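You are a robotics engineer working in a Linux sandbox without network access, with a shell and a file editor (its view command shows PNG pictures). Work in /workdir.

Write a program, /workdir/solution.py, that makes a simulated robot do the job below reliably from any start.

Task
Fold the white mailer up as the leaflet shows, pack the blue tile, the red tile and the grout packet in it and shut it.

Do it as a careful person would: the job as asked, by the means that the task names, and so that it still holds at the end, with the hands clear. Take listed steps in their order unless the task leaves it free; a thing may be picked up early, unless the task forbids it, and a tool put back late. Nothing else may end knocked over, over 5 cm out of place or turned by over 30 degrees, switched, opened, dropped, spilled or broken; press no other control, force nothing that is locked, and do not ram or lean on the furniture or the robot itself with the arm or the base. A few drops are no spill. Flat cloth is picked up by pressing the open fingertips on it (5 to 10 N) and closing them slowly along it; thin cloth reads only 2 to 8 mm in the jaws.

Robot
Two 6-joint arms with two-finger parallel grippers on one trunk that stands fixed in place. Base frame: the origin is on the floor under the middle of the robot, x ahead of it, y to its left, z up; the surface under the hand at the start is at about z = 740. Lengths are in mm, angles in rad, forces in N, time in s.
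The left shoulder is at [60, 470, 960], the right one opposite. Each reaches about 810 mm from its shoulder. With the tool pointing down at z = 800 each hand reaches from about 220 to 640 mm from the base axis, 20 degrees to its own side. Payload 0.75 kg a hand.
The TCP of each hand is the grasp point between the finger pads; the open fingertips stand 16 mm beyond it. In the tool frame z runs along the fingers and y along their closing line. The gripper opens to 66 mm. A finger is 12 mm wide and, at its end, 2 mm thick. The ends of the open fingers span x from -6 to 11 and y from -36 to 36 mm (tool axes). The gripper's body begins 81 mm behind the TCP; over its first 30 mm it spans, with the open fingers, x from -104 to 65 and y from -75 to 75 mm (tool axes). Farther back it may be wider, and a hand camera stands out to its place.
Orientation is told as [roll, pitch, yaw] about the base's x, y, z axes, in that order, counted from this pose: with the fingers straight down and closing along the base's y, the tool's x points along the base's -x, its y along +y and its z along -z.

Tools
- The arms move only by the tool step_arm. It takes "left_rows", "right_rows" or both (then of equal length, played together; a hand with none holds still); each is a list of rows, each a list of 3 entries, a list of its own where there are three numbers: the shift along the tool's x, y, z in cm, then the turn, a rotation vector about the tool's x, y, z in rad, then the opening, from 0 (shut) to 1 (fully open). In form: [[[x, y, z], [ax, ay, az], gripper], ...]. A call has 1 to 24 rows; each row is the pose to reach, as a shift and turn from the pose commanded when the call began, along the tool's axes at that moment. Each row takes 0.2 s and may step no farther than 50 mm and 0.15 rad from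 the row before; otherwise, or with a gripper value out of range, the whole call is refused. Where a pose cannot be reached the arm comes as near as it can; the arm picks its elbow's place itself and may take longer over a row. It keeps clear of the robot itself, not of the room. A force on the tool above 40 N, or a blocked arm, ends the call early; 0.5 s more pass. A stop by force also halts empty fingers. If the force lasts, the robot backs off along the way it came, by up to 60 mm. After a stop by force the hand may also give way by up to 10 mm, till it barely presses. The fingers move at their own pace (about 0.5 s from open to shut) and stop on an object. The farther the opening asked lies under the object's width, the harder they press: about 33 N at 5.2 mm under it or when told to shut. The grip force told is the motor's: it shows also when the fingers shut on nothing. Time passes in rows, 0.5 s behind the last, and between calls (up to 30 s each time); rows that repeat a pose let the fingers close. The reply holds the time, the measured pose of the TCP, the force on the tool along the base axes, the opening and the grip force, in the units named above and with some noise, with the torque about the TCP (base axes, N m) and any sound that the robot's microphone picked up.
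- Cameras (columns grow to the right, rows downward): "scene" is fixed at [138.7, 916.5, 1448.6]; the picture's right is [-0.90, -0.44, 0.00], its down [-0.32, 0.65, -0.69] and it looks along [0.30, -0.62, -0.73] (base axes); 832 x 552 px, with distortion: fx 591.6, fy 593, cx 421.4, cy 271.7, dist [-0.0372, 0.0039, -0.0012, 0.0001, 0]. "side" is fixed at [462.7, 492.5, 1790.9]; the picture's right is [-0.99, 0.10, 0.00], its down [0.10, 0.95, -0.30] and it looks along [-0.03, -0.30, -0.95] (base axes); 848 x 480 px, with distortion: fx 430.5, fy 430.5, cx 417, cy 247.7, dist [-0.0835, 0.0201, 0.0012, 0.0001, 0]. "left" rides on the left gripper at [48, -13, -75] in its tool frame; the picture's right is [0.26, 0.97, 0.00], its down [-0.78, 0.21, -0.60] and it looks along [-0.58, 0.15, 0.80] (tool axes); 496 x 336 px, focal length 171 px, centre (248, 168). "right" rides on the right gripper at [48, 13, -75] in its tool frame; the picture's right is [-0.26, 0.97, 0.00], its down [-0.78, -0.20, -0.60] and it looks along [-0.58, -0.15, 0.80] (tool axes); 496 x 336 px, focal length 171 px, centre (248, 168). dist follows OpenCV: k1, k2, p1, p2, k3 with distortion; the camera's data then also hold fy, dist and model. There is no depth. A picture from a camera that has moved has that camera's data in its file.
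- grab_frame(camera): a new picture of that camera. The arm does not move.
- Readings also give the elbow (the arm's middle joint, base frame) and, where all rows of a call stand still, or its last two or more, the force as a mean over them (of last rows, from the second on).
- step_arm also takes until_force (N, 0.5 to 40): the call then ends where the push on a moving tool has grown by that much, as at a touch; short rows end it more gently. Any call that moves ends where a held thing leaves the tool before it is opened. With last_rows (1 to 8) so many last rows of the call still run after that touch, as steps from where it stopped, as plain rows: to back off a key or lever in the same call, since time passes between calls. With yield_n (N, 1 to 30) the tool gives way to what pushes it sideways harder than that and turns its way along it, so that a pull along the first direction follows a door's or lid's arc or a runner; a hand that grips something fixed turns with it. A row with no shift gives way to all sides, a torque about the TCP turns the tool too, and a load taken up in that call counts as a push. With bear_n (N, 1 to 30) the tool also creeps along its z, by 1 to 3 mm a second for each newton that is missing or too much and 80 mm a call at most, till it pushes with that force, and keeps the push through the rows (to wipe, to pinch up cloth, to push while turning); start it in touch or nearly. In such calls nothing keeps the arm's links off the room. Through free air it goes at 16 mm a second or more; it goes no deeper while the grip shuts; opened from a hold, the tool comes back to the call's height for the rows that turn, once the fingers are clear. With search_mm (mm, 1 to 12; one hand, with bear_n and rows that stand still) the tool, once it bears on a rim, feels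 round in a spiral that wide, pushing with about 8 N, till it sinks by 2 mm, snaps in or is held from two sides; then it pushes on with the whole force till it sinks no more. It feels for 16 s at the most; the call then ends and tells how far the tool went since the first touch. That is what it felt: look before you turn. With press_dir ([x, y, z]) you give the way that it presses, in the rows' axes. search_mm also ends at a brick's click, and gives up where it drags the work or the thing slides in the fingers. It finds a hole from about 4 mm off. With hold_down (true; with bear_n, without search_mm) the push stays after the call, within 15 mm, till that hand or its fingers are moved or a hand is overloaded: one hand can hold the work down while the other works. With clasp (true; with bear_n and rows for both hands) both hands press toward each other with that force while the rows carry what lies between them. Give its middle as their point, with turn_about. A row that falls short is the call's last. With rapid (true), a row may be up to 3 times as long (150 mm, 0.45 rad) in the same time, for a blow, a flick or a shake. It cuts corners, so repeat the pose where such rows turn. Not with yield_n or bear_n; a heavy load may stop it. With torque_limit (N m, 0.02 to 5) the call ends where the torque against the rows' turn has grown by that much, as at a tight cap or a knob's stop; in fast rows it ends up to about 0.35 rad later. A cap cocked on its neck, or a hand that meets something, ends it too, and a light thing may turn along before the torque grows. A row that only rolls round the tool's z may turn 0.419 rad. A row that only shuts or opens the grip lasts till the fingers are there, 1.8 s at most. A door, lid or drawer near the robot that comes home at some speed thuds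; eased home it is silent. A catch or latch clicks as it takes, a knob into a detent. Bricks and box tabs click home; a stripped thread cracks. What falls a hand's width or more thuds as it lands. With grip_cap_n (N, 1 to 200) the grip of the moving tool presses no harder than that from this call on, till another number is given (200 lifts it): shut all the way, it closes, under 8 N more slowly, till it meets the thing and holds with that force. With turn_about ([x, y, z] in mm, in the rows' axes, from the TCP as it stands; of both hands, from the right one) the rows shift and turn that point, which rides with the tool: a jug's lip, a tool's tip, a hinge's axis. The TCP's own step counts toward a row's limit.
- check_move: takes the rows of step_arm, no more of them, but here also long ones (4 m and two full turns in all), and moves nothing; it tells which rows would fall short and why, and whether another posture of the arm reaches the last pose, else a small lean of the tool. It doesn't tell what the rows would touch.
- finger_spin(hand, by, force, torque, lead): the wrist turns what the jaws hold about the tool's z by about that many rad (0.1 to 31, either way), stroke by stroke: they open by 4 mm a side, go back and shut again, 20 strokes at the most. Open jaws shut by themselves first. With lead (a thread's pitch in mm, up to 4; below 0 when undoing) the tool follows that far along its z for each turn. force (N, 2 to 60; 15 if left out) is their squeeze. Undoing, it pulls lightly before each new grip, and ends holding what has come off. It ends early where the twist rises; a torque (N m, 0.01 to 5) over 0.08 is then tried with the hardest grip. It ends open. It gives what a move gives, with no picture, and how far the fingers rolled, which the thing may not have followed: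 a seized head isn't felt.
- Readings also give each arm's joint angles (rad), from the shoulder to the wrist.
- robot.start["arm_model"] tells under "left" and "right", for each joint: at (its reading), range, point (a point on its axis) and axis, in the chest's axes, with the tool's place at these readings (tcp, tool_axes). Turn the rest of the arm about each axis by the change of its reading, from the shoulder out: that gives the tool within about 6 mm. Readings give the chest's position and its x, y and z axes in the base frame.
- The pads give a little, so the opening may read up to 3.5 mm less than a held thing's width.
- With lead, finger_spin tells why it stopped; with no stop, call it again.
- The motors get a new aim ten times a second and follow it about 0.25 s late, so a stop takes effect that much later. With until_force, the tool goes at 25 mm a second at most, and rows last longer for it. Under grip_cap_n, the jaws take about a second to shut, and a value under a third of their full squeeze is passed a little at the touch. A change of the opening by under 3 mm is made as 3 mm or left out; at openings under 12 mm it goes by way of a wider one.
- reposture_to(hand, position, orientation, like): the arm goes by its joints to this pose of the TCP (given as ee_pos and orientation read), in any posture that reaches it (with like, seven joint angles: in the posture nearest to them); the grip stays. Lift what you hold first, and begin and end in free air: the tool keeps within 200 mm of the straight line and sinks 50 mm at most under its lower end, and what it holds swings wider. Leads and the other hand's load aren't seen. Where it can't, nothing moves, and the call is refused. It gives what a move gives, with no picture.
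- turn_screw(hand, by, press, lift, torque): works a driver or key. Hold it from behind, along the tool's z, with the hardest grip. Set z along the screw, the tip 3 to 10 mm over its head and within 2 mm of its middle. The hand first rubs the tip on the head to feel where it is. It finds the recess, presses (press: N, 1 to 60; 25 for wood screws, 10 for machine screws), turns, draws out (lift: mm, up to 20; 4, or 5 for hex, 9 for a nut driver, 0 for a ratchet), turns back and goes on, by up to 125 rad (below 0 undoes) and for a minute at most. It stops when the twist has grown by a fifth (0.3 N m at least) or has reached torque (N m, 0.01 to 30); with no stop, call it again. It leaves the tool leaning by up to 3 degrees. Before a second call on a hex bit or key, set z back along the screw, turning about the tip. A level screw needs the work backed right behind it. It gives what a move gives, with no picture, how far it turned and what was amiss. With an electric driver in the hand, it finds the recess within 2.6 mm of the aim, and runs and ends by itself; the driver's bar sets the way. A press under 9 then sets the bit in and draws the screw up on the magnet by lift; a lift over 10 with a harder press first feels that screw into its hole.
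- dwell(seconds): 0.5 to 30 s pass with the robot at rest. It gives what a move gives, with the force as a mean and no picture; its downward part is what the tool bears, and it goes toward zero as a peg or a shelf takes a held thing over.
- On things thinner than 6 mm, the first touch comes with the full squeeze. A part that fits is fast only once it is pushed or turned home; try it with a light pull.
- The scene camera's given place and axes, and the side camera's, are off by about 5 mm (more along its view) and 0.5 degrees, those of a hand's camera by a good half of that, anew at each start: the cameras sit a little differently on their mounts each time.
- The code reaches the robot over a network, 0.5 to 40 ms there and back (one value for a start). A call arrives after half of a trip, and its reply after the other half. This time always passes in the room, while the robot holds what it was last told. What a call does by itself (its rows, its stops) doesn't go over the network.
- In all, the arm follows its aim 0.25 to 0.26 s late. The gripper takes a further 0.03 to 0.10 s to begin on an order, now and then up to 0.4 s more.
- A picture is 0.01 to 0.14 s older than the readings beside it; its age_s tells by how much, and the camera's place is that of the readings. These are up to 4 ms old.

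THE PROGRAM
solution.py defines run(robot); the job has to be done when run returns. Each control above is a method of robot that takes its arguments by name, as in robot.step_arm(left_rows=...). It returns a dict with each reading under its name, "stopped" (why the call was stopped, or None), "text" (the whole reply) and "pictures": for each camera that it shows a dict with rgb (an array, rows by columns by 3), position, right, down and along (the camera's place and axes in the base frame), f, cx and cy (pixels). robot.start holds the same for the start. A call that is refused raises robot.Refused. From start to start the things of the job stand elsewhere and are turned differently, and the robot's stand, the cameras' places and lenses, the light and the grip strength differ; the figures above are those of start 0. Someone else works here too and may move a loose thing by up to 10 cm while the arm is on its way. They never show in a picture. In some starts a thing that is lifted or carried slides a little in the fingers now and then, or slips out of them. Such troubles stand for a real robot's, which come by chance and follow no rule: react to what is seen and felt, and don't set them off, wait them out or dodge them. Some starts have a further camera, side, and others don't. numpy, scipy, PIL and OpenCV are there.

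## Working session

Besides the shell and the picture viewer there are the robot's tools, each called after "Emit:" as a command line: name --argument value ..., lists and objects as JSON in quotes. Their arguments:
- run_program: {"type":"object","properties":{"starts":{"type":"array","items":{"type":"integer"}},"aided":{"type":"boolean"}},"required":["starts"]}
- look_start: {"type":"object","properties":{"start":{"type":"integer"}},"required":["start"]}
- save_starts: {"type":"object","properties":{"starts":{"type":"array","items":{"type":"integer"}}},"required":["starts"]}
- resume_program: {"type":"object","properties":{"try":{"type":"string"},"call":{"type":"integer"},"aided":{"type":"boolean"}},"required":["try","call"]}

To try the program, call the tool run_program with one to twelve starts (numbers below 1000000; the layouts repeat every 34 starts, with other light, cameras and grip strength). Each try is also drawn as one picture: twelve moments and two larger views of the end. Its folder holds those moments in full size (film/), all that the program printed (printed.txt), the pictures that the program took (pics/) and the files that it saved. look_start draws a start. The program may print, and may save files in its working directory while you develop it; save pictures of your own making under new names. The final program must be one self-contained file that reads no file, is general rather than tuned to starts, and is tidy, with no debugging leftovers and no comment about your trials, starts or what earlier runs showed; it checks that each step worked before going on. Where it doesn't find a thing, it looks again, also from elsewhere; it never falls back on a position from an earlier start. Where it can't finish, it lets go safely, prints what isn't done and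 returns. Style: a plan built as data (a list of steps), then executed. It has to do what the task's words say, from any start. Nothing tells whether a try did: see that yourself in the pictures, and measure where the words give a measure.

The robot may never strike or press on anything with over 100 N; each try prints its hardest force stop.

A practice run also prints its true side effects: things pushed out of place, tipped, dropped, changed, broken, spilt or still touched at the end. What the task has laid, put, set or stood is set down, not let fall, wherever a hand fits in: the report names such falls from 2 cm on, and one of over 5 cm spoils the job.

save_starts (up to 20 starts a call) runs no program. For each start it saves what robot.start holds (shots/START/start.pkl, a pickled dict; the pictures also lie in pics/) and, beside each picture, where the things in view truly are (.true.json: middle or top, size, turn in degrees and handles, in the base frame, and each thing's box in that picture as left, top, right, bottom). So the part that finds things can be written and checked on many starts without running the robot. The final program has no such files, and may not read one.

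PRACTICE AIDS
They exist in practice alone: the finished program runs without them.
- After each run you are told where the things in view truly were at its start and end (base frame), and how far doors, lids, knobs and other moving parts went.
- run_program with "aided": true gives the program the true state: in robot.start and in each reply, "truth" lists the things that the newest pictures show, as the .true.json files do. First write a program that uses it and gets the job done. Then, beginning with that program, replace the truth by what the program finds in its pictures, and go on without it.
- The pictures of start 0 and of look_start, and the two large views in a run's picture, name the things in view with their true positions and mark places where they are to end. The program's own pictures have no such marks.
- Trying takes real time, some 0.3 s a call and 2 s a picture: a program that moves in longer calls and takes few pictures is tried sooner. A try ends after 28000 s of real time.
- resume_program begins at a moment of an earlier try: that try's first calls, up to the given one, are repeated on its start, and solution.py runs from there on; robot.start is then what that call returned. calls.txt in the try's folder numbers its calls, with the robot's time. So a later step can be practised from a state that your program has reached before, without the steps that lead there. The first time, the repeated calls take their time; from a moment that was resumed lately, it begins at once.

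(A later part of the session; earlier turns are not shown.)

```bash
cd /workdir; cat dev/parts/e_tow.py dev/parts/h_plan.py
```

```text
# -------------------------------------------------------- moving the mailer

EARS = [("left", "front"), ("left", "back"), ("right", "back"), ("right", "front")]


def on_ear(job, way, angle, opening=0.0, out=0.0):
    """The pose in which an ear's edge, at some angle, lies on the left hand's lower finger."""
    (side, end), yaw, spin = way
    ear, s = f"{side} {end} ear", SIDES[side]
    lie = job.local(ear, {ear: max(angle, 40)})[:3, :3]
    return job.at(place(job.local(ear, {ear: angle}), [s * (EAR_HINGE + EAR_LENGTH), ENDS[end] * 90, -CARD / 2]),
                  lie @ (compass(yaw) * [-s, 1, 1]), spin * lie[:, 2], pad(opening + CARD, -spin) + (out - 18) * W)


def under_board(job):
    """Points of the blank on which the board lies."""
    card = card_cloud(job.belief.panels())
    inside = np.abs(place(inverse(job.things["board"]), card)) < np.multiply(SIZES["board"], [0.5, 0.5, 1]) - 5
    return card[inside.all(1), :2]


def hold_board(job):
    """Holds the board down with the right hand, astride the thing that lies farthest from the blank."""
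    if "right" not in job.calibrated:
        calibrate(job, "right")

    def tool(way, height):
        name, lean, spin = way
        return raised(job.things[name] @ grasp(spin, lean, 0), height - 4)

    names = sorted(GOODS, key=lambda name: -np.linalg.norm(job.things[name][:2, 3] - under_board(job).mean(0)))
    way = job.roomiest("right", product(names, both_ways(0, 15, 30, 45), (1, -1)),
                       lambda way: [(tool(way, 50), {}), (tool(way, 0), {})], OPEN, job.lying(*SIZES), enough=8)
    job.go("right", tool(way, 50), OPEN, 2, [tool(way, 0)])
    if not sight(job, way[0], [job.rig.view("right")]):
        raise Failure(f"the {way[0]} is no longer where it was")
    job.rig.move("right", [tool(way, 30), tool(way, 0)], speed=10)
    job.rig.move("right", tool(way, 0), push=-9 * W)
    note(job, "board held", "right", "right")


def way_out(job, grip):
    """The nearest place to which a straight pull at some point draws the blank from under the board."""
    heading = unit(np.r_[grip[:2] - under_board(job).mean(0), 0])
    places = where_mailer(job) + np.arange(20, 240, 10)[:, None] * heading
    return next((where for where in places if clearance(job, [where])[0] > 10), places[-1])


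def tow_by_ear(job):
    """Tips an ear up if it lies flat, gets a finger under it, grips it by its faces and tows the blank."""
    rig, gap, ears = job.rig, 32, {where: "%s %s ear" % where for where in EARS}

    def path(way):
        first, shift = max(job.angle(ears[way[0]]), 18), lying_at(*job.work_place) @ inverse(job.belief.base())
        return [(on_ear(job, way, *key), {}) for key in ((first, gap - 10, 50), (first, gap), (80,))] + [
            (shift @ on_ear(job, way, *key), {}) for key in ((80,), (44,), (44, 0, 40))]

    def detour(where):
        grip = place(on_ear(job, (where, 0, 1), 80), TIP)
        return np.linalg.norm(way_out(job, grip) - job.work_place) if len(under_board(job)) else 0

    options = list(product(job.in_turn("tow", sorted(EARS, key=detour)), both_ways(0, 15, 30), (1, -1)))
    while True:
        where = job.roomiest("left", options, path, gap, NAMES, enough=10)[0]
        with suppress(NoRoom):
            tip_flap(job, ears[where], EAR_LENGTH, ENDS[where[1]] * EAR_SPOTS, 42)
            break
        options = [way for way in options if way[0] != where]
    way = job.approach("left", (way for way in options if way[0] == where), path, gap, NAMES, enough=10)
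    first, tool = job.angle(ears[where]), partial(on_ear, job, way)
    rig.move("left", tool(first, gap - 10, 26), speed=8, rest=1)
    rig.settle("left")
    rig.move("left", [tool(first, gap - 10, 9), tool(first + 4, gap - 3)], speed=5)
    note(job, "under", cam="left")
    rig.move("left", [(tool(*key), key[1]) for key in between([(first + 4, gap), (max(first, 38), 14)], 6)]
             + [(tool(max(first, 40)), 14)])
    rig.grip("left", 0)
    note(job, "grip", cam="left")
    rig.move("left", [tool(angle) for angle in steps(max(first, 40), 80, 7)], rest=1)
    job.expect({ears[where]: 80})
    job.look("left", *rig.fixed, measure=[ears[where]])
    if not bent(job, ears[where], 68):
        raise Failure(f"the {ears[where]} is not between the fingers")
    tow(job)
    hinge, axis = (job.belief.panels()[ears[where]][:3] @ [*v, 0, k] for v, k in zip(PANELS[ears[where]][1:3], (1, 0)))
    rig.move("left", [nudge([0, 0, 0, *(angle * DEG * axis)], hinge) @ rig.aimed("left") for angle in steps(0, -36, 6)])
    rig.grip("left", 20)
    job.back_off("left", 40)
    job.expect({ears[where]: 44})
    job.look("left", *rig.fixed)


def way_round(job, here, goal):
    """Places that lead the mailer to a goal, turning where there is room for that."""
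    spots = sorted(product(range(320, 441, 30), range(240, 451, 35)), key=lambda xy: np.hypot(*(xy - here[:2])))
    ways = [[here, goal]] + [[here, (*spot, here[2]), (*spot, goal[2]), goal] for spot in spots]
    enough = min(*clearance(job, [here, goal]), 13) - 3
    return max((between(way, [12, 12, 2.5 * DEG]) for way in ways), key=lambda way: min(*clearance(job, way), enough))


def tow(job):
    """Slides the mailer, which the left hand grips, to where both hands can work on it."""
    rig = job.rig
    for _ in range(4):
        if in_place(job):
            return
        here = where_mailer(job)
        goal = way_out(job, place(rig.tool("left"), TIP)) if len(under_board(job)) else job.work_place
        hold = inverse(lying_at(*here)) @ raised(rig.tool("left"), 0.7)
        note(job, f"route {here * [1, 1, 1 / DEG]} to {goal * np.array([1, 1, 1 / DEG])}")
        rig.move("left", [lying_at(*where) @ hold for where in way_round(job, here, goal)], rest=1)
        note(job, "slid")
        job.belief.expect_at(*goal, 10)
        job.look("left", *rig.fixed)


def slide_mailer(job):
    job.park("right")
    if "left" in job.locked:
        grip_left_wall(job)
        tow(job)
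        job.rig.grip("left", 30)
        job.back_off("left", 70)
        job.look("left", *job.rig.fixed)
    elif len(under_board(job)):
        hold_board(job)
        tow_by_ear(job)
        job.back_off("right", 50)
        find_board(job, goods_on_board(job))
    else:
        tow_by_ear(job)


def push_board(job, hand, goal):
    """Pushes the board along one of its axes, with both fingertips against its edge."""
    rig, board = job.rig, job.things["board"]
    heading = unit(place(inverse(board), goal[:3, 3])).round()

    def tool(way, frame, clear=0.0, lift=0.0):
        tilt, spin = way
        edge = -heading * (np.abs(heading) @ SIZES["board"] / 2 + 4.5 + clear)
        return hand_pose(frame, edge + (4.5 + lift) * W, slant(tilt, heading), spin * np.cross(W, heading))

    def path(way):
        return [(tool(way, *key), {}) for key in ((board, 15, 45), (board, 15), (goal, 0), (goal, 15, 45))]

    job.park(OTHER[hand])
    way = job.roomiest(hand, product((20, 10, 30, 40), (1, -1)), path, OPEN, job.lying(*SIZES), enough=8)
    poses = [frame for frame, _ in path(way)]
    job.go(hand, poses[0], OPEN, 0, poses[1:])
    rig.move(hand, poses[1], speed=10, rest=1)
    rig.settle(hand)
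    rig.move(hand, poses[2], speed=5, rest=2)
    note(job, "pushed", hand, hand)
    short = max(rig.miss(hand) @ board[:3, :3] @ heading, 0)
    job.things["board"] = goal @ pose(None, -short * heading)
    rig.move(hand, [tool(way, goal, short + 10), tool(way, goal, short + 10, 45)], speed=10)


def goods_on_board(job):
    return np.array([job.things[name][:2, 3] - job.things["board"][:2, 3] for name in GOODS])


def find_board(job, offsets):
    """Finds the board anew by the goods, which lie at known offsets from it."""
    find_things(job, *GOODS)
    job.things["board"] = pose(None, [*np.median(goods_on_board(job) - offsets, 0), 0]) @ job.things["board"]


def push_board_aside(job):
    offsets = goods_on_board(job)
    push_board(job, "left", job.board_aside)
    find_board(job, offsets)


def push_board_back(job):
    push_board(job, "right", job.board_home)


def board_aside(job):
    return "right" in job.locked or clearance(job, [job.work_place])[0] > 7


def board_back(job):
    return np.linalg.norm((job.things["board"] - job.board_home)[:2, 3]) < 35
# -------------------------------------------------------------------- plan


def let_go(job, hand):
    """Sets down what a hand carries, opens it and draws it back."""
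    rig, arm = job.rig, job.rig.arms[hand]
    if arm.load is not None and arm.width > 10:
        with suppress(Failure):
            rig.move(hand, raised(rig.tool(hand), TABLE - place(rig.tool(hand), TIP)[2]), speed=5, until_force=15)
    arm.load = None
    with suppress(Failure):
        rig.grip(hand, min(arm.width + 14, OPEN), grip_cap_n=200)
    for distance, lift in ((80, 12), (40, 30), (0, 60)):
        with suppress(Failure):
            return job.back_off(hand, distance, lift)


def pin_anew(job):
    """Keeps the floor from tipping up with a left finger, while the right hand lets go and pins the blank again."""
    def tool(way, w):
        u, spin = way
        return job.at([u, 5, w], -W, spin * V)

    job.belief.expect_at(*job.work_place, 10)
    way = job.roomiest("left", product((-20, -35, 0), (-1, 1)), lambda way: [(tool(way, 150), {}), (tool(way, 2), {})],
                       0, ["floor", "left inner"], enough=10)
    job.go("left", tool(way, 150), 0, 0, [tool(way, 2)])
    job.rig.move("left", tool(way, 2), speed=12)
    job.rig.move("left", tool(way, 2), push=-7 * W)
    note(job, "floor")
    let_go(job, "right")
    job.expect(dict.fromkeys(ENDS, 42) | {"%s %s ear" % where: 74 for where in EARS}, 10)
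    job.look(measure=2 * loose_creases(job))
    pin_blank(job)


def loose_creases(job):
    return [name for name in CREASES if not any(name in side_panels(side) for side in job.locked)
            and "rim" not in name and not (job.locked and name in ENDS)]


def clear_hands(job):
    for hand in ("right", "left", "right"):
        with suppress(Failure):
            job.park(hand)


def take_stock(job):
    """Looks anew at every crease that is not locked, from one place after another if need be."""
    for shift, *attitude in job.in_turn("stock", [((-70, 60, 260), 0, 0, -30), ((-40, 150, 240), 10, -90, -70)]):
        with suppress(Failure):
            job.go("left", hovering(np.r_[job.belief.mean[:2], 0] + shift, *attitude), OPEN, 2)
        with suppress(Failure):
            return job.look(measure=2 * loose_creases(job))


def recover(job, afresh):
    """Frees the hands, unless the right one holds the blank down and may go on doing so, and sees how things stand."""
    let_go(job, "left")
    if not afresh and (pinned(job) or walls_held(job)):
        take_stock(job)
        if pinned(job) or walls_held(job):
            return
    if job.tippy:
        with suppress(Failure):
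            pin_anew(job)
        let_go(job, "left")
    if not (job.tippy and pinned(job)):
        let_go(job, "right")
    if surveyed(job):
        take_stock(job)


def surveyed(job):
    return "board" in job.things


def calibrated(job, hand):
    return hand in job.calibrated


def within_reach(job):
    """Whether the mailer lies near enough to its place; half folded, it is moved only if a hand has lacked room."""
    slack = 3.5 if locked(job, "right") else 8 if job.tippy and not job.cramped else 2
    return in_place(job, slack) or walls_held(job) or wings_inside(job)


def locked(job, side):
    return side in job.locked


# What a step is for, the test that tells that it is done, and its moves: each a function with its arguments.
Step = namedtuple("Step", "purpose test moves")

PLAN = [
    Step("find the mailer and the goods", (surveyed,), [(survey,)]),
    Step("push the board aside", (board_aside,), [(push_board_aside,)]),
    Step("slide the mailer between the hands", (within_reach,), [(slide_mailer,)]),
    Step("sight the mailer with the right hand", (calibrated, "right"), [(calibrate, "right")]),
    *(Step(f"crease the {side} {end} ear", (bent, f"{side} {end} ear", 62), [(pin_blank,), (fold_ear, side, end)])
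      for side, end in EARS),
    Step("crease the front wall", (bent, "front", 12), [(pin_blank,), (crease_wall, "front", 55)]),
    Step("crease the back wall", (bent, "back", 12), [(pin_blank,), (crease_wall, "back", 70)]),
    Step("crease the left side", (left_side_creased,), [(pin_blank,), (crease_left_side,)]),
    Step("stand the walls up", (walls_up,), [(pin_blank,), (stand_front_wall,), (stand_back_wall,)]),
    Step("lay the lid back", (lid_back,), [(lay_lid_back,)]),
    Step("roll in the left side", (locked, "left"), [(roll_left_side,), (leave_ears,)]),
    Step("raise the right side", (bent, "right outer", 30), [(take_right_side,), (raise_right_side,)]),
    Step("roll in the right side", (locked, "right"), [(swing_right_side,), (roll_right_side,)]),
    Step("set the box straight", (within_reach,), [(slide_mailer,)]),
    *(Step(f"pack the {name}", (packed, name), [(pack, name)]) for name in GOODS),
    Step("set the packed box straight", (within_reach,), [(slide_mailer,)]),
    Step("fold the wings in", (wings_inside,), [(fold_left_wing,), (fold_right_wing,), (lower_wings,)]),
    Step("tuck the flap in", (tuck_inside,), [(fold_tuck,), (tuck_in,)]),
    Step("press the lid shut", (shut,), [(press_lid,)]),
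    Step("push the board back", (board_back,), [(push_board_back,)]),
]
TRIES_PER_STEP = 5


def call(job, function, *arguments):
    return function(job, *arguments)


def work_through(job):
    """Does those steps of the plan that are not done yet; gives the step that fails, if one does."""
    for step in PLAN:
        try:
            if not call(job, *step.test):
                for move in step.moves:
                    call(job, *move)
                if not call(job, *step.test):
                    raise Failure("it did not come out as it should")
        except Failure as trouble:
            print(f"Could not {step.purpose}: {trouble}")
            job.cramped = isinstance(trouble, NoRoom)
            return step
    return None


def give_up(job, step):
    for hand in ("left", "right"):
        let_go(job, hand)
    with suppress(Failure):
        if surveyed(job) and not board_back(job):
            push_board_back(job)
    print("Not done:", "; ".join(later.purpose for later in PLAN[PLAN.index(step):-1] or [step]))


def run(robot):
    job, failures = Job(robot), Counter()
    while step := work_through(job):
        failures[step.purpose] += 1
        if failures[step.purpose] == TRIES_PER_STEP:
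            give_up(job, step)
            break
        recover(job, afresh=failures[step.purpose] % 2 == 0)
    clear_hands(job)
```

```bash
cd /workdir; sed -n 1,520p dev/parts/a_core.py
```

```text
"""Folds a roll-end mailer from its flat blank, packs it and shuts it."""

import re
from collections import Counter, namedtuple
from contextlib import suppress
from functools import partial
from itertools import product

import cv2
import numpy as np
from scipy.spatial import cKDTree
from scipy.spatial.transform import Rotation

DEG = np.pi / 180
TABLE = 740.0

# ---------------------------------------------------------------- geometry


def turn(vector):
    return cv2.Rodrigues(np.array(vector, float))[0]


def turn_of(rotation):
    return Rotation.from_matrix(rotation).as_rotvec()


def about_y(angle):
    return turn([0, angle, 0])


def about_z(angle):
    return turn([0, 0, angle])


def pose(rotation=None, position=(0, 0, 0)):
    frame = np.eye(4)
    if rotation is not None:
        frame[:3, :3] = rotation
    frame[:3, 3] = position
    return frame


def inverse(frame):
    return pose(frame[:3, :3].T, -frame[:3, :3].T @ frame[:3, 3])


def place(frame, points):
    return np.asarray(points, float) @ frame[:3, :3].T + frame[:3, 3]


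def nudge(twist, centre):
    """The motion that turns about a centre by twist[3:] and shifts it by twist[:3]."""
    rotation = turn(twist[3:])
    return pose(rotation, np.add(twist[:3], centre) - rotation @ centre)


def unit(vectors):
    vectors = np.asarray(vectors, float)
    return vectors / np.maximum(np.linalg.norm(vectors, axis=-1, keepdims=True), 1e-9)


def wrapped(angles):
    return (angles + np.pi) % (2 * np.pi) - np.pi


def dot(a, b):
    return (a * b).sum(-1)


def angle_between(a, b):
    return np.arccos(np.clip((np.sum(a[:3, :3] * b[:3, :3]) - 1) / 2, -1, 1))


def box_distance(points, centres, halves):
    """The least distance of some points from some boxes, below zero if one lies inside."""
    outside = np.abs(points[:, None] - centres) - halves
    return (np.linalg.norm(np.maximum(outside, 0), axis=2) + np.minimum(outside.max(2), 0)).min(initial=60)


def blend(a, b, share, point):
    """A pose between two others, with one point of the tool on a straight line."""
    rotation = a[:3, :3] @ turn(share * turn_of(a[:3, :3].T @ b[:3, :3]))
    return pose(rotation, (1 - share) * place(a, point) + share * place(b, point) - rotation @ point)


# -------------------------------------------------------------------- arms

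DOWN = np.diag([-1.0, 1.0, -1.0])
TIP = np.array([3.0, 0.0, 16.0])
OPEN = 66.0
OTHER = {"left": "right", "right": "left"}
UPPER_ARM, ELBOW_SET, FOREARM, HAND = 305.85, 0.19595, 300.0, 199.74
LOWER = np.array([-3.054, -1.815, 0.035, -3.054, -1.832, -3.054])
UPPER = np.array([3.054, 1.221, 3.106, 3.054, 2.199, 3.054])
STRAIGHT = 0.12
STIFFNESS = np.array([80.0, 265.0, 227.0, 78.0, 37.0, 10.4])
# Spread of an arm's errors: its foot, its joints' zeros, their give, the tool's seat.
ARM_SPREAD = np.r_[[4] * 3, [0.5 * DEG] * 3, np.array([0.7, 0.7, 1, 2.5, 2.5, 2.5]) * DEG,
                   [0.2] * 6, [0.7] * 3, [0.7 * DEG] * 3]
# Cuts through a finger: z, least x, greatest x and the outer face's y.
FINGER = [(16, -1.8, 7.8, 2.3), (-10, -11.6, 13, 13.6), (-34, -20.6, 17.5, 23), (-44, -24.3, 24, 26),
          (-50, -25, 26, 27.2), (-56, -23.5, 24, 27.2), (-59, -19.6, 18.6, 27.2), (-81, -19.6, 18.6, 27.2)]
FINGER_EDGES = [((-2.92, 0.32, 12.95), (-24.67, 6.47, -45)), ((8.21, 3.44, 13.92), (13.04, 13.79, -10)),
                ((0.1, 0, 16), (5.9, 0, 16)), ((-19.48, 8, -61), (-19.48, 8, -72))]


# Boxes that hold the rest of the hand: centre and half size.
BODY = np.array([((-8, 0, -96), (32, 80, 17)), ((-8, 0, -160), (36, 42, 55)), ((-75, 0, -115), (40, 26, 30)),
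                 ((42, 0, -84), (26, 28, 16))], float)
CUBE = np.array([(x, y, z) for x in (-1, 1) for y in (-1, 1) for z in (-1, 1)])
STAND_FRONT, STAND_TOP, FOOT = 175.0, 840.0, 103.0


def in_range(q):
    return ((LOWER - 0.03 < q) & (q < UPPER + 0.03)).all()


def hand_boxes(opening):
    """Centres and half sizes of boxes that hold the hand and its finger on the +y side."""
    levels = np.array([16, 10, 2, -8, -20, -34, -50, -81])
    z, least, most, outer = np.array(FINGER[4::-1]).T
    low = np.c_[np.interp(levels[1:], z, least), np.full(7, opening / 2), levels[1:]]
    high = np.c_[np.interp(levels[1:], z, most), opening / 2 + np.interp(levels[1:], z, outer), levels[:-1]]
    return np.r_[(low + high) / 2, BODY[:, 0]], np.r_[(high - low) / 2, BODY[:, 1]]


def finger_cuts(opening, side):
    return [np.array([(x, side * (opening / 2 + y), z) for x in (least, most)
                      for y in (0.106 * (16 - max(z, -60)), outer)]) for z, least, most, outer in FINGER]


class Arm:
    """Kinematics of one arm, and a model of how its soft joints fall short."""

    def __init__(self, name, start):
        self.name = name
        self.shoulder = np.round(start["chest position"]) + start["arm_model"][name]["point"][1]
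        self.read(start)
        self.mount = inverse(self.forward(self.q)) @ camera_pose(start["pictures"][name])
        self.aim = self.q.copy()
        self.command = self.forward(self.q)
        self.heading = np.zeros(6)
        self.trim = np.zeros(6)
        self.opening = self.width
        self.load = None

    def read(self, reply):
        rotation = Rotation.from_euler("xyz", reply[self.name + "_orientation"]).as_matrix() @ DOWN
        self.reading = [float(angle) for angle in reply[self.name + "_joint angles"]]
        joints = np.delete(self.reading, 2)
        joints[[0, 3, 5]] *= SIDES[self.name]
        self.q = self.solve(pose(rotation, reply[self.name + "_ee_pos"]), joints)
        self.width = reply[self.name + "_gripper_width"]

    def links(self, q):
        """The tool's pose, and a point on and the direction of each joint's axis."""
        waist = about_z(q[0])
        elbow = self.shoulder + waist @ about_y(q[1] + ELBOW_SET)[:, 2] * UPPER_ARM
        forearm = waist @ about_y(q[1] + q[2])
        wrist = elbow + forearm[:, 2] * FOREARM
        rolled = forearm @ about_z(q[3])
        tool = rolled @ about_y(q[4]) @ about_z(q[5])
        return (pose(tool, wrist + tool[:, 2] * HAND),
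                np.array([self.shoulder, self.shoulder, elbow, wrist, wrist, wrist]),
                np.array([waist[:, 2], waist[:, 1], waist[:, 1], forearm[:, 2], rolled[:, 1], tool[:, 2]]))

    def forward(self, q):
        return self.links(q)[0]

    def solve(self, tool, near):
        """Joint angles for a pose, with the wrist turned the way nearest to the given angles."""
        x, y, z = place(tool, [0, 0, -HAND]) - self.shoulder
        reach = np.clip(np.sqrt(x * x + y * y + z * z), 20, UPPER_ARM + FOREARM - 1e-3)
        lift = np.arccos((UPPER_ARM ** 2 + reach ** 2 - FOREARM ** 2) / (2 * UPPER_ARM * reach))
        bend = np.arccos((reach ** 2 - UPPER_ARM ** 2 - FOREARM ** 2) / (2 * UPPER_ARM * FOREARM))
        arm = [np.arctan2(y, x), np.arctan2(np.hypot(x, y), z) - lift - ELBOW_SET, bend + ELBOW_SET]
        w = (about_z(arm[0]) @ about_y(arm[1] + arm[2])).T @ tool[:3, :3]
        options = [np.array(arm + [np.arctan2(s * w[1, 2], s * w[0, 2]), s * np.arccos(np.clip(w[2, 2], -1, 1)),
                                   np.arctan2(s * w[2, 1], -s * w[2, 0])]) for s in (1, -1)]
        return near + min((wrapped(q - near) for q in options), key=lambda change: np.abs(change).sum())

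    def jacobian(self, q, point=TIP):
        tool, points, axes = self.links(q)
        return np.vstack([np.cross(axes, place(tool, point) - points).T, axes.T])

    def droop(self, q):
        """How far the arm's weight would turn each joint against its stiffness."""
        tool, points, axes = self.links(q)
        torque = np.zeros(6)
        for mass, centre, joints in ((0.79, 0.25 * points[1] + 0.75 * points[2], 2),
                                     (0.73, 0.38 * points[2] + 0.62 * points[3], 3),
                                     (0.71, place(tool, [-10, 0, -90]), 6)):
            lever = centre - points
            torque[:joints] += 9.81e-3 * mass * (axes[:, 1] * lever[:, 0] - axes[:, 0] * lever[:, 1])[:joints]
        return torque / STIFFNESS

    def shortfall(self, q, heading):
        """Command minus reading, for joints that last moved the given ways."""
        droop = self.droop(q)
        friction = np.array([0.0008, 0.001 + 0.48 * abs(droop[1]), 0.0065, 0.0025, 0.0025, 0.002])
        return heading * friction - droop * [0, 0.75, 0.5, 0.68, 0.2, 0.6]

    def true_pose(self, q, errors):
        tool = self.forward(q + errors[6:12] + errors[12:18] * self.droop(q))
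        return nudge(errors[:6], self.shoulder) @ tool @ nudge(errors[18:], TIP)

    def error_jacobian(self, q):
        """How each of the arm's errors shifts and turns the fingertips."""
        tool = self.forward(q)
        joints = self.jacobian(q)
        foot = np.eye(6)
        foot[:3, 3:] = np.cross(np.eye(3), place(tool, TIP) - self.shoulder).T
        return np.hstack([foot, joints, joints * self.droop(q), np.kron(np.eye(2), tool[:3, :3])])

    def joints_for(self, tool, errors, near):
        q = self.solve(inverse(nudge(errors[:6], self.shoulder)) @ tool @ inverse(nudge(errors[18:], TIP)), near)
        return q - errors[6:12] - errors[12:18] * self.droop(q)

    def follow(self, tool, errors, last):
        """Rows of joint angles on to a nearby pose; a nearly straight wrist leans off rather than spin the forearm."""
        q = self.joints_for(tool, errors, last)
        spin = q[3] - last[3] if min(abs(q[4]), abs(q[4] + errors[10])) > STRAIGHT else 0.0
        if 0 < abs(spin) < 0.15:
            return [q]
        start, rows, weights = self.true_pose(last, errors), [last], np.array([1, 1, 1, 10, 10, 10])
        for share in np.linspace(0, 1, int(abs(spin) / 0.15) + 2)[1:]:
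            goal, q = blend(start, tool, share, TIP), np.r_[rows[-1][:3], last[3] + share * spin, rows[-1][4:]]
            for _ in range(3):
                here = self.true_pose(q, errors)
                miss = np.r_[place(goal, TIP) - place(here, TIP), turn_of(goal[:3, :3] @ here[:3, :3].T)]
                q += np.linalg.lstsq(self.jacobian(q) * np.outer(weights, [1, 1, 1, 0, 1, 1]), miss * weights, None)[0]
            rows.append(q)
        return rows[1:]


# ---------------------------------------------------------------- pictures


def camera_pose(picture):
    u, _, v = np.linalg.svd(np.c_[picture["right"], picture["down"], picture["along"]])
    return pose(u @ v, picture["position"])


def project(picture, camera, points):
    local = (np.asarray(points, float) - camera[:3, 3]) @ camera[:3, :3]
    depth = np.maximum(local[..., 2], 1e-3)
    x, y = local[..., 0] / depth, local[..., 1] / depth
    if "dist" in picture:
        k1, k2, p1, p2, k3 = picture["dist"]
        r = np.minimum(x * x + y * y, 2.5)
        x, y = x * k + 2 * p1 * x * y + p2 * (r + 2 * x * x), y * k + p1 * (r + 2 * y * y) + 2 * p2 * x * y
    pixels = np.stack([picture["cx"] + picture["f"] * x, picture["cy"] + picture.get("fy", picture["f"]) * y], -1)
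    return np.clip(pixels - 0.5, -2e4, 2e4)


def in_frame(picture, pixels, margin=3):
    size = np.array(picture["rgb"].shape[1::-1])
    return ((pixels > margin) & (pixels < size - 1 - margin)).all(-1)


def lookup(image, pixels):
    pixels = pixels.astype(np.float32)
    return cv2.remap(image, pixels[..., 0], pixels[..., 1], cv2.INTER_LINEAR, borderMode=cv2.BORDER_REPLICATE)


def hull_mask(picture, camera, solids, grow):
    """The pixels that a set of convex solids cover."""
    mask = np.zeros(picture["rgb"].shape[:2], np.uint8)
    for corners in solids:
        if ((corners - camera[:3, 3]) @ camera[:3, 2]).min() > 1:
            cv2.fillConvexPoly(mask, cv2.convexHull(project(picture, camera, corners).round().astype(np.int32)), 1)
    return cv2.dilate(mask, cv2.getStructuringElement(cv2.MORPH_ELLIPSE, (2 * grow + 1,) * 2)) > 0


FALLING, STEP, GROOVE = range(3)
# How far from an expected edge, in pixels, a fit looks in one round after another.
REACHES, WIDE_REACHES = (10, 7, 5, 3.5, 2.5, 2.5), (24, 16, 12, 8, 6, 4, 3, 2.5)


def edge_strength(grey, pixels, normals, kinds, reach):
    """Offsets along each normal, and how much the picture there looks like that kind of edge."""
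    offsets = np.arange(-reach - 2, reach + 2.01, 0.5)
    along = normals[:, None, ::-1] * [-1.5, 1.5]
    across = pixels[:, None] + offsets[:, None] * normals[:, None]
    profile = sum(lookup(grey, across + k * along) for k in (-1, 0, 1)) / 600
    fall = profile[:, 2:-6] - profile[:, 6:-2]
    groove = np.minimum(profile[:, :-8], profile[:, 8:]) - profile[:, 4:-4]
    return offsets[4:-4], np.choose(kinds[:, None], [fall, np.abs(fall), groove])


def edge_candidates(grey, pixels, normals, kinds, reach):
    """For each point the offsets of the three likeliest edges, and their weights."""
    offsets, strength = edge_strength(grey, pixels, normals, kinds, reach)
    before, here, after = strength[:, :-2], strength[:, 1:-1], strength[:, 2:]
    peak = (here >= before) & (here > after)
    fine = 0.25 * (before - after) / np.minimum(before - 2 * here + after, -1e-6)
    least = np.where(kinds == FALLING, 0.05, 0.02)[:, None]
    weight = peak * np.clip((here - least) / (2.5 * least), 0, 1) * np.where(kinds == FALLING, 1, 0.6)[:, None]
    best = np.argsort(-weight - 1e-3 * here, 1)[:, :3]
    return np.take_along_axis(offsets[1:-1] + fine * peak, best, 1), np.take_along_axis(weight, best, 1)


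def robust_step(jacobian, offsets, weights, information, pull, reach):
    """One round of fitting to edge candidates under a Gaussian prior."""
    step = np.zeros(len(pull))
    rows = np.arange(len(offsets))
    for scale in np.geomspace(0.8 * reach, max(reach / 5, 0.8), 6):
        miss = offsets - (jacobian @ step)[:, None]
        fit = weights / (1 + (miss / scale) ** 2) ** 2
        best = fit.argmax(1)
        weight = fit[rows, best] / (1.5 * scale) ** 2
        normal = jacobian.T @ (jacobian * weight[:, None]) + information
        step = np.linalg.solve(normal, jacobian.T @ (weight * offsets[rows, best]) + pull)
    return step, normal, (np.abs(miss[rows, best]) < 1.3) & (weights[rows, best] > 0)


def seat_camera(mount, pictures, opening):
    """Where a hand's camera truly sits, from the fingers' edges in its pictures."""
    picture = pictures[0]
    grey = np.mean([p["rgb"].mean(2) for p in pictures], 0).astype(np.float32)
    ends = np.array([(np.add(edge, [0, opening / 2, 0]) * [1, side, 1]) for edge in FINGER_EDGES for side in (1, -1)])
    points = np.concatenate([np.linspace(a, b, 12) for a, b in ends])
    tangents = np.repeat(unit(ends[:, 1] - ends[:, 0]), 12, 0)
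    information = np.diag(1 / np.r_[[4.0] * 3, [0.5 * DEG] * 3] ** 2)

    def edges(camera):
        pixels = project(picture, camera, points)
        return pixels, unit(project(picture, camera, points + tangents) - pixels)[:, ::-1] * [1, -1]

    def refine(twist):
        for reach in (12, 8, 6, 4, 3, 2):
            camera = nudge(twist, mount[:3, 3]) @ mount
            pixels, normals = edges(camera)
            offsets, weights = edge_candidates(grey, pixels, normals, np.full(len(points), STEP), reach)
            slope = np.stack([dot(project(picture, camera, points + 0.1 * e) - pixels, normals) * 10
                              for e in np.eye(3)], 1)
            step, _, good = robust_step(-np.c_[slope, np.cross(points - camera[:3, 3], slope)], offsets,
                                        weights * in_frame(picture, pixels)[:, None], information,
                                        -information @ twist, reach)
            twist = twist + step
        strength = edge_strength(grey, pixels, normals, np.full(len(points), STEP), 0.5)[1].max(1)
        return (good * np.minimum(strength, 0.2)).sum(), twist

    guesses = [np.array([x, y, z, 0, 0, 0.0]) for x in (-3, 0, 3) for y in (-3, 0, 3) for z in (-3, 0, 3)]
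    return nudge(max(map(refine, guesses), key=lambda fit: fit[0])[1], mount[:3, 3]) @ mount


# ------------------------------------------------------------------ mailer
# The mailer's frame: u along the floor to the right, v towards the lid, w up from the table.

CARD = 1.6
HALF_LENGTH, HALF_WIDTH, HEIGHT = 95.75, 61.0, 68.0
EAR_HINGE = 93.4
SIDES = {"right": 1, "left": -1}
ENDS = {"front": -1, "back": 1}


def cut_blank():
    """Each panel's parent, a point on its crease, the crease's direction and its outline."""
    def mirrored(outline, u, v=1):
        return [(u * a, v * b) for a, b in outline]

    def whole(half):
        return half + mirrored(half, -1)[::-1]

    panels = {
        "floor": (None, None, None, whole([(95.75, -61), (95.75, 61)])),
        "front": ("floor", (0, -61), (-1, 0), whole([(93.4, -61), (93.4, -129), (10.5, -129), (8.5, -122.8),
                                                     (3.5, -119)])),
        "back": ("floor", (0, 61), (1, 0), whole([(93.4, 61), (93.4, 129)])),
        "lid": ("back", (0, 129), (1, 0), whole([(87.5, 129), (87.5, 248.2)])),
        "tuck": ("lid", (0, 248.2), (1, 0), whole([(83.7, 248.2), (83.7, 289), (80.8, 300), (72.5, 308.8),
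                                                   (61, 312)]))}
    outer = [(95.75, -61.7), (163.8, -61.7), (163.8, 61.7), (95.75, 61.7)]
    rim = [(163.8, -59.3), (168.7, -59.2), (168.7, 59.2), (163.8, 59.3)]
    inner = [(168.7, -59.2), (235, -55.8), (235, -44.5), (236.6, -43), (236.6, -22), (235, -20.5)]
    inner += mirrored(inner, 1, -1)[::-1]
    wing = [(87.5, 131.5), (96, 131.8), (107, 135.5), (116, 141.5), (126, 150.5), (138, 166.5), (147.6, 182),
            (147.6, 223), (87.5, 244.3)]
    ear = [(93.4, 63), (147, 63.3), (150.6, 68), (150.6, 111.7), (125, 125.3), (93.4, 127.5)]
    for side, s in SIDES.items():
        for name, parent, outline in (("outer", "floor", outer), ("rim", side + " outer", rim),
                                      ("inner", side + " rim", inner), ("wing", "lid", wing),
                                      ("front ear", "front", mirrored(ear, 1, -1)), ("back ear", "back", ear)):
            panels[f"{side} {name}"] = (parent, (s * outline[0][0], 0), (0, -s), mirrored(outline, s))
    return panels


PANELS = cut_blank()
NAMES = list(PANELS)
CREASES = NAMES[1:]


def lineage(name):
    return [] if name == "floor" else [name] + lineage(PANELS[name][0])


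CARRIED_BY = np.array([[crease in lineage(name) for crease in CREASES] for name in NAMES])


def draw_blank():
    chart = np.zeros((1000, 1000), np.uint8)
    for index, name in enumerate(NAMES):
        cv2.fillPoly(chart, [np.round(np.add(PANELS[name][3], [250, 150]) * 32).astype(np.int32)], index + 1, shift=4)
    return chart.astype(np.int8) - 1


CHART = draw_blank()


def panel_at(points):
    """Which panel lies at these points of the flat blank (-1 for none)."""
    cells = np.clip(np.round((points + [250, 150]) * 2), 0, 999).astype(int)
    return CHART[cells[..., 1], cells[..., 0]]


CUT, FOLD, SLOT, SLOT_END = range(4)


def mark_blank():
    """Points along the blank's edges: their panel, place, tangent, outward direction and sort."""
    marks = []
    for index, name in enumerate(NAMES):
        outline = np.array(PANELS[name][3], float)
        sense = np.sign(cv2.contourArea(outline.astype(np.float32), True))
        for a, b in zip(outline, np.roll(outline, -1, 0)):
            count = int(np.linalg.norm(b - a) / 4.95)
            tangent = unit(b - a)
            outward = sense * tangent[::-1] * [1, -1]
            for k in range(count):
                point = a + (k + 0.5) / count * (b - a)
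                beyond = panel_at(point + 2.2 * outward)
                neighbour = NAMES[beyond] if beyond >= 0 else ""
                if not neighbour or PANELS[neighbour][0] != name:
                    marks.append((index, *point, 0, *tangent, 0, *outward, 0,
                                  FOLD if neighbour == PANELS[name][0] else CUT))
    for u in (-91.2, 91.2):
        for s in (-1, 1):
            marks += [(0, u, s * v, 0, 0, 1, 0, 1, 0, 0, SLOT) for v in (23, 28, 33, 38, 42)]
            marks += [(0, u, s * v, 0, 1, 0, 0, 0, s * k, 0, SLOT_END) for v, k in ((19.7, 1), (45, -1))]
    marks = np.array(marks)
    return marks[:, 0].astype(int), marks[:, 1:4], marks[:, 4:7], marks[:, 7:10], marks[:, 10].astype(int)


MARK_PANEL, MARK_POINT, MARK_TANGENT, MARK_OUTWARD, MARK_SORT = mark_blank()


def unfold(base, angles):
    """Each panel's frame (which carries the flat blank's coordinates) for crease angles in degrees."""
    frames = {"floor": base @ pose(None, [0, 0, CARD / 2])}
    for name in CREASES:
        parent, pivot, axis, _ = PANELS[name]
        angle = angles.get(name, 0) * DEG
        frames[name] = frames[parent] @ nudge([0, 0, 0, axis[0] * angle, axis[1] * angle, 0], [*pivot, 0])
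    return frames


def dot_blank():
    """Points spread over the flat blank, and their panels."""
    grid = np.mgrid[-240:241:15, -135:316:15].reshape(2, -1).T
    grid = grid[panel_at(grid) >= 0]
    return np.r_[MARK_POINT[::2, :2], grid], np.r_[MARK_PANEL[::2], panel_at(grid)]


DOT_POINT, DOT_PANEL = dot_blank()


def card_cloud(panels, without=()):
    """Points spread over the mailer, but for some of its panels."""
    keep = np.array([name not in without for name in NAMES])[DOT_PANEL]
    frames = np.array([panels[name] for name in NAMES])[DOT_PANEL[keep]]
    return np.einsum("nij,nj->ni", frames[:, :3, :2], DOT_POINT[keep]) + frames[:, :3, 3]


def cast(frames, eye, targets):
    """Where the rays from the eye meet each panel, as a share of the way to their targets."""
    origin = np.einsum("pji,pj->pi", frames[:, :3, :3], eye - frames[:, :3, 3])[:, None]
    rays = (targets - eye) @ frames[:, :3, :3]
    share = -origin[..., 2] / np.where(np.abs(rays[..., 2]) < 1e-9, 1e-9, rays[..., 2])
    hit = panel_at(origin[..., :2] + share[..., None] * rays[..., :2]) == np.arange(len(frames))[:, None]
    return np.where(hit & (share > 0), share, np.inf)


def visible_marks(view, camera, panels):
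    """The marks that a view shows: index, place, pixel, normal in the picture, kind of edge and weight."""
    picture, eye = view.picture, camera[:3, 3]
    frames = np.array([panels[name] for name in NAMES])
    axes = frames[MARK_PANEL, :3, :3]
    points, tangents, outward = (np.einsum("nij,nj->ni", axes, v) for v in (MARK_POINT, MARK_TANGENT, MARK_OUTWARD))
    points = points + frames[MARK_PANEL, :3, 3]
    distance = np.linalg.norm(points - eye, axis=1)
    rays = (points - eye) / distance[:, None]
    points -= CARD / 2 * axes[:, :, 2] * np.sign(dot(axes[:, :, 2], rays))[:, None]
    aside = np.cross(tangents, rays)
    pixels = project(picture, camera, points)
    index = np.nonzero((rays @ camera[:3, 2] > 0.35) & in_frame(picture, pixels) & (dot(aside, aside) > 0.06))[0]
    index = index[~view.hidden[pixels[index, 1].round().astype(int), pixels[index, 0].round().astype(int)]]
    points, pixels, distance, sort = points[index], pixels[index], distance[index], MARK_SORT[index]
    aside = unit(aside[index]) * np.where(dot(aside, outward)[index] < 0, -1, 1)[:, None]
    keep = np.ones(len(index), bool)
    for k in (-1, 0, 1):
        shares = cast(frames, eye, points + k * aside * np.maximum(2.5 * distance / picture["f"], 2.5)[:, None])
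        shares[MARK_PANEL[index], np.arange(len(index))] = np.inf
        behind = (shares.min(0) - 1) * distance
        keep &= behind > (-9 if k else -2.5)
    backdrop = np.abs(dot(frames[shares.argmin(0), :3, 2], axes[index, :, 2]))
    flatness = np.array([0] + [panels[name][:3, 2] @ panels[PANELS[name][0]][:3, 2] for name in CREASES])
    on_card = (sort == CUT) & np.isfinite(behind)
    keep &= ~(on_card & (behind < 12) & (backdrop > 0.9)) & ~((sort == FOLD) & (flatness[MARK_PANEL[index]] > 0.85))
    kinds = np.where(sort == SLOT, GROOVE, np.where(on_card | (sort == FOLD), STEP, FALLING))
    along = project(picture, camera, points + tangents[index]) - pixels
    normals = unit(along)[:, ::-1] * [1, -1]
    normals *= np.sign(dot(project(picture, camera, points + aside) - pixels, normals))[:, None]
    weights = np.minimum(1.25 * np.linalg.norm(along, axis=1), 1)
    return tuple(a[keep] for a in (index, points, pixels, normals, kinds, weights))


class View:
```

```bash
cd /workdir; cut -c1-260 runs/080_start3091/log.txt | head -60
```

```text
7 blank 219/220 [ 329.7  151.8 -122.3] | x=334 y=156 yaw=-123
25 calibrated [97, 84, 75, 97, 83, 91, 99] [-3.1  1.1  2.3] [ 0.  -0.  -0.8] [-0.  -0.1 -0.1 -1.2  0.8  0.9] | 
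27 calibrated scene 50/60 | 
28 calibrated side 310/348 | 
36 sight 0.94 blue 632 -146 749 62 | err 3 -3 0 yaw -0 tilt 1
36 sight 0.94 red  558 -101 749 -118 | err 2 -1 -1 yaw -0 tilt 1
36 sight 1.55 grou 484 -60 749 57 | err 2 -3 -2 yaw 0 tilt 1
36 MARK survey t=65 real 55
48 calibrated [80, 98, 100, 74, 71] [-2.1 -1.7  0.8] [0.5 1.1 0.1] [ 0.6  0.2  0.4 -3.1  0.4  0.5] | 
48 PRINT Could not slide the mailer between the hands: the right hand's views of the mailer do not agree @calibrate:1272 < hold_board:1928 < slide_mailer:2029 | 
57 look lrsi 888/1200 F:-1 B:0 L:-0 T:0 ro:0 ri:0 rw:33 rfe:0 rbe:1 lo:-1 li:1 lw:1 lfe:0 lbe:1 rw~33/-0 | 
70 calibrated [71, 92, 91, 82, 64] [-2.1 -1.7  0.8] [3.3 3.5 0.9] [ 0.7  0.1  0.4 -3.1  0.4  0.3] | 
70 PRINT Could not slide the mailer between the hands: the right hand's views of the mailer do not agree @calibrate:1272 < hold_board:1928 < slide_mailer:2029 | 
79 look lrsi 863/1164 F:-1 B:0 L:-0 T:-0 ro:-1 ri:1 rw:32 rfe:0 rbe:27 lo:-0 li:0 lw:1 lfe:0 lbe:1 rbe~27/0 rw~32/-0 | 
92 calibrated [72, 85, 78, 73, 63] [-2.1 -1.7  0.8] [1.9 3.1 0.2] [ 0.6  0.2  0.3 -3.1  0.4  0.3] | 
92 PRINT Could not slide the mailer between the hands: the right hand's views of the mailer do not agree @calibrate:1272 < hold_board:1928 < slide_mailer:2029 | 
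101 look lrsi 946/1345 F:-1 B:-0 L:-0 T:0 ro:-0 ri:1 rw:33 rfe:32 rbe:27 lo:-0 li:-0 lw:1 lfe:0 lbe:0 rbe~27/0 rw~33/-0 | 
114 calibrated [66, 84, 79, 74, 62] [-2.1 -1.7  0.8] [2.3 3.3 0.2] [ 0.6  0.3  0.3 -3.1  0.4  0.3] | 
114 PRINT Could not slide the mailer between the hands: the right hand's views of the mailer do not agree @calibrate:1272 < hold_board:1928 < slide_mailer:2029 | 
123 look lrsi 914/1250 F:-1 B:-0 L:-0 T:-0 ro:-1 ri:1 rw:32 rfe:32 rbe:28 lo:-0 li:-0 lw:1 lfe:0 lbe:1 rbe~28/0 rw~32/-0 | 
136 calibrated [69, 85, 79, 75, 62] [-2.1 -1.7  0.8] [1.7 3.1 0.5] [ 0.6  0.3  0.3 -3.1  0.4  0.3] | 
136 PRINT Could not slide the mailer between the hands: the right hand's views of the mailer do not agree @calibrate:1272 < hold_board:1928 < slide_mailer:2029 | 
140 PRINT Not done: slide the mailer between the hands; sight the mailer with the right hand; crease the left front ear; crease the left back ear; crease the right back ear; crease the right front ear; crease the front wall; crease the back wall; crease the le
142 END rw=32 rfe=32 rbe=28 | 
```

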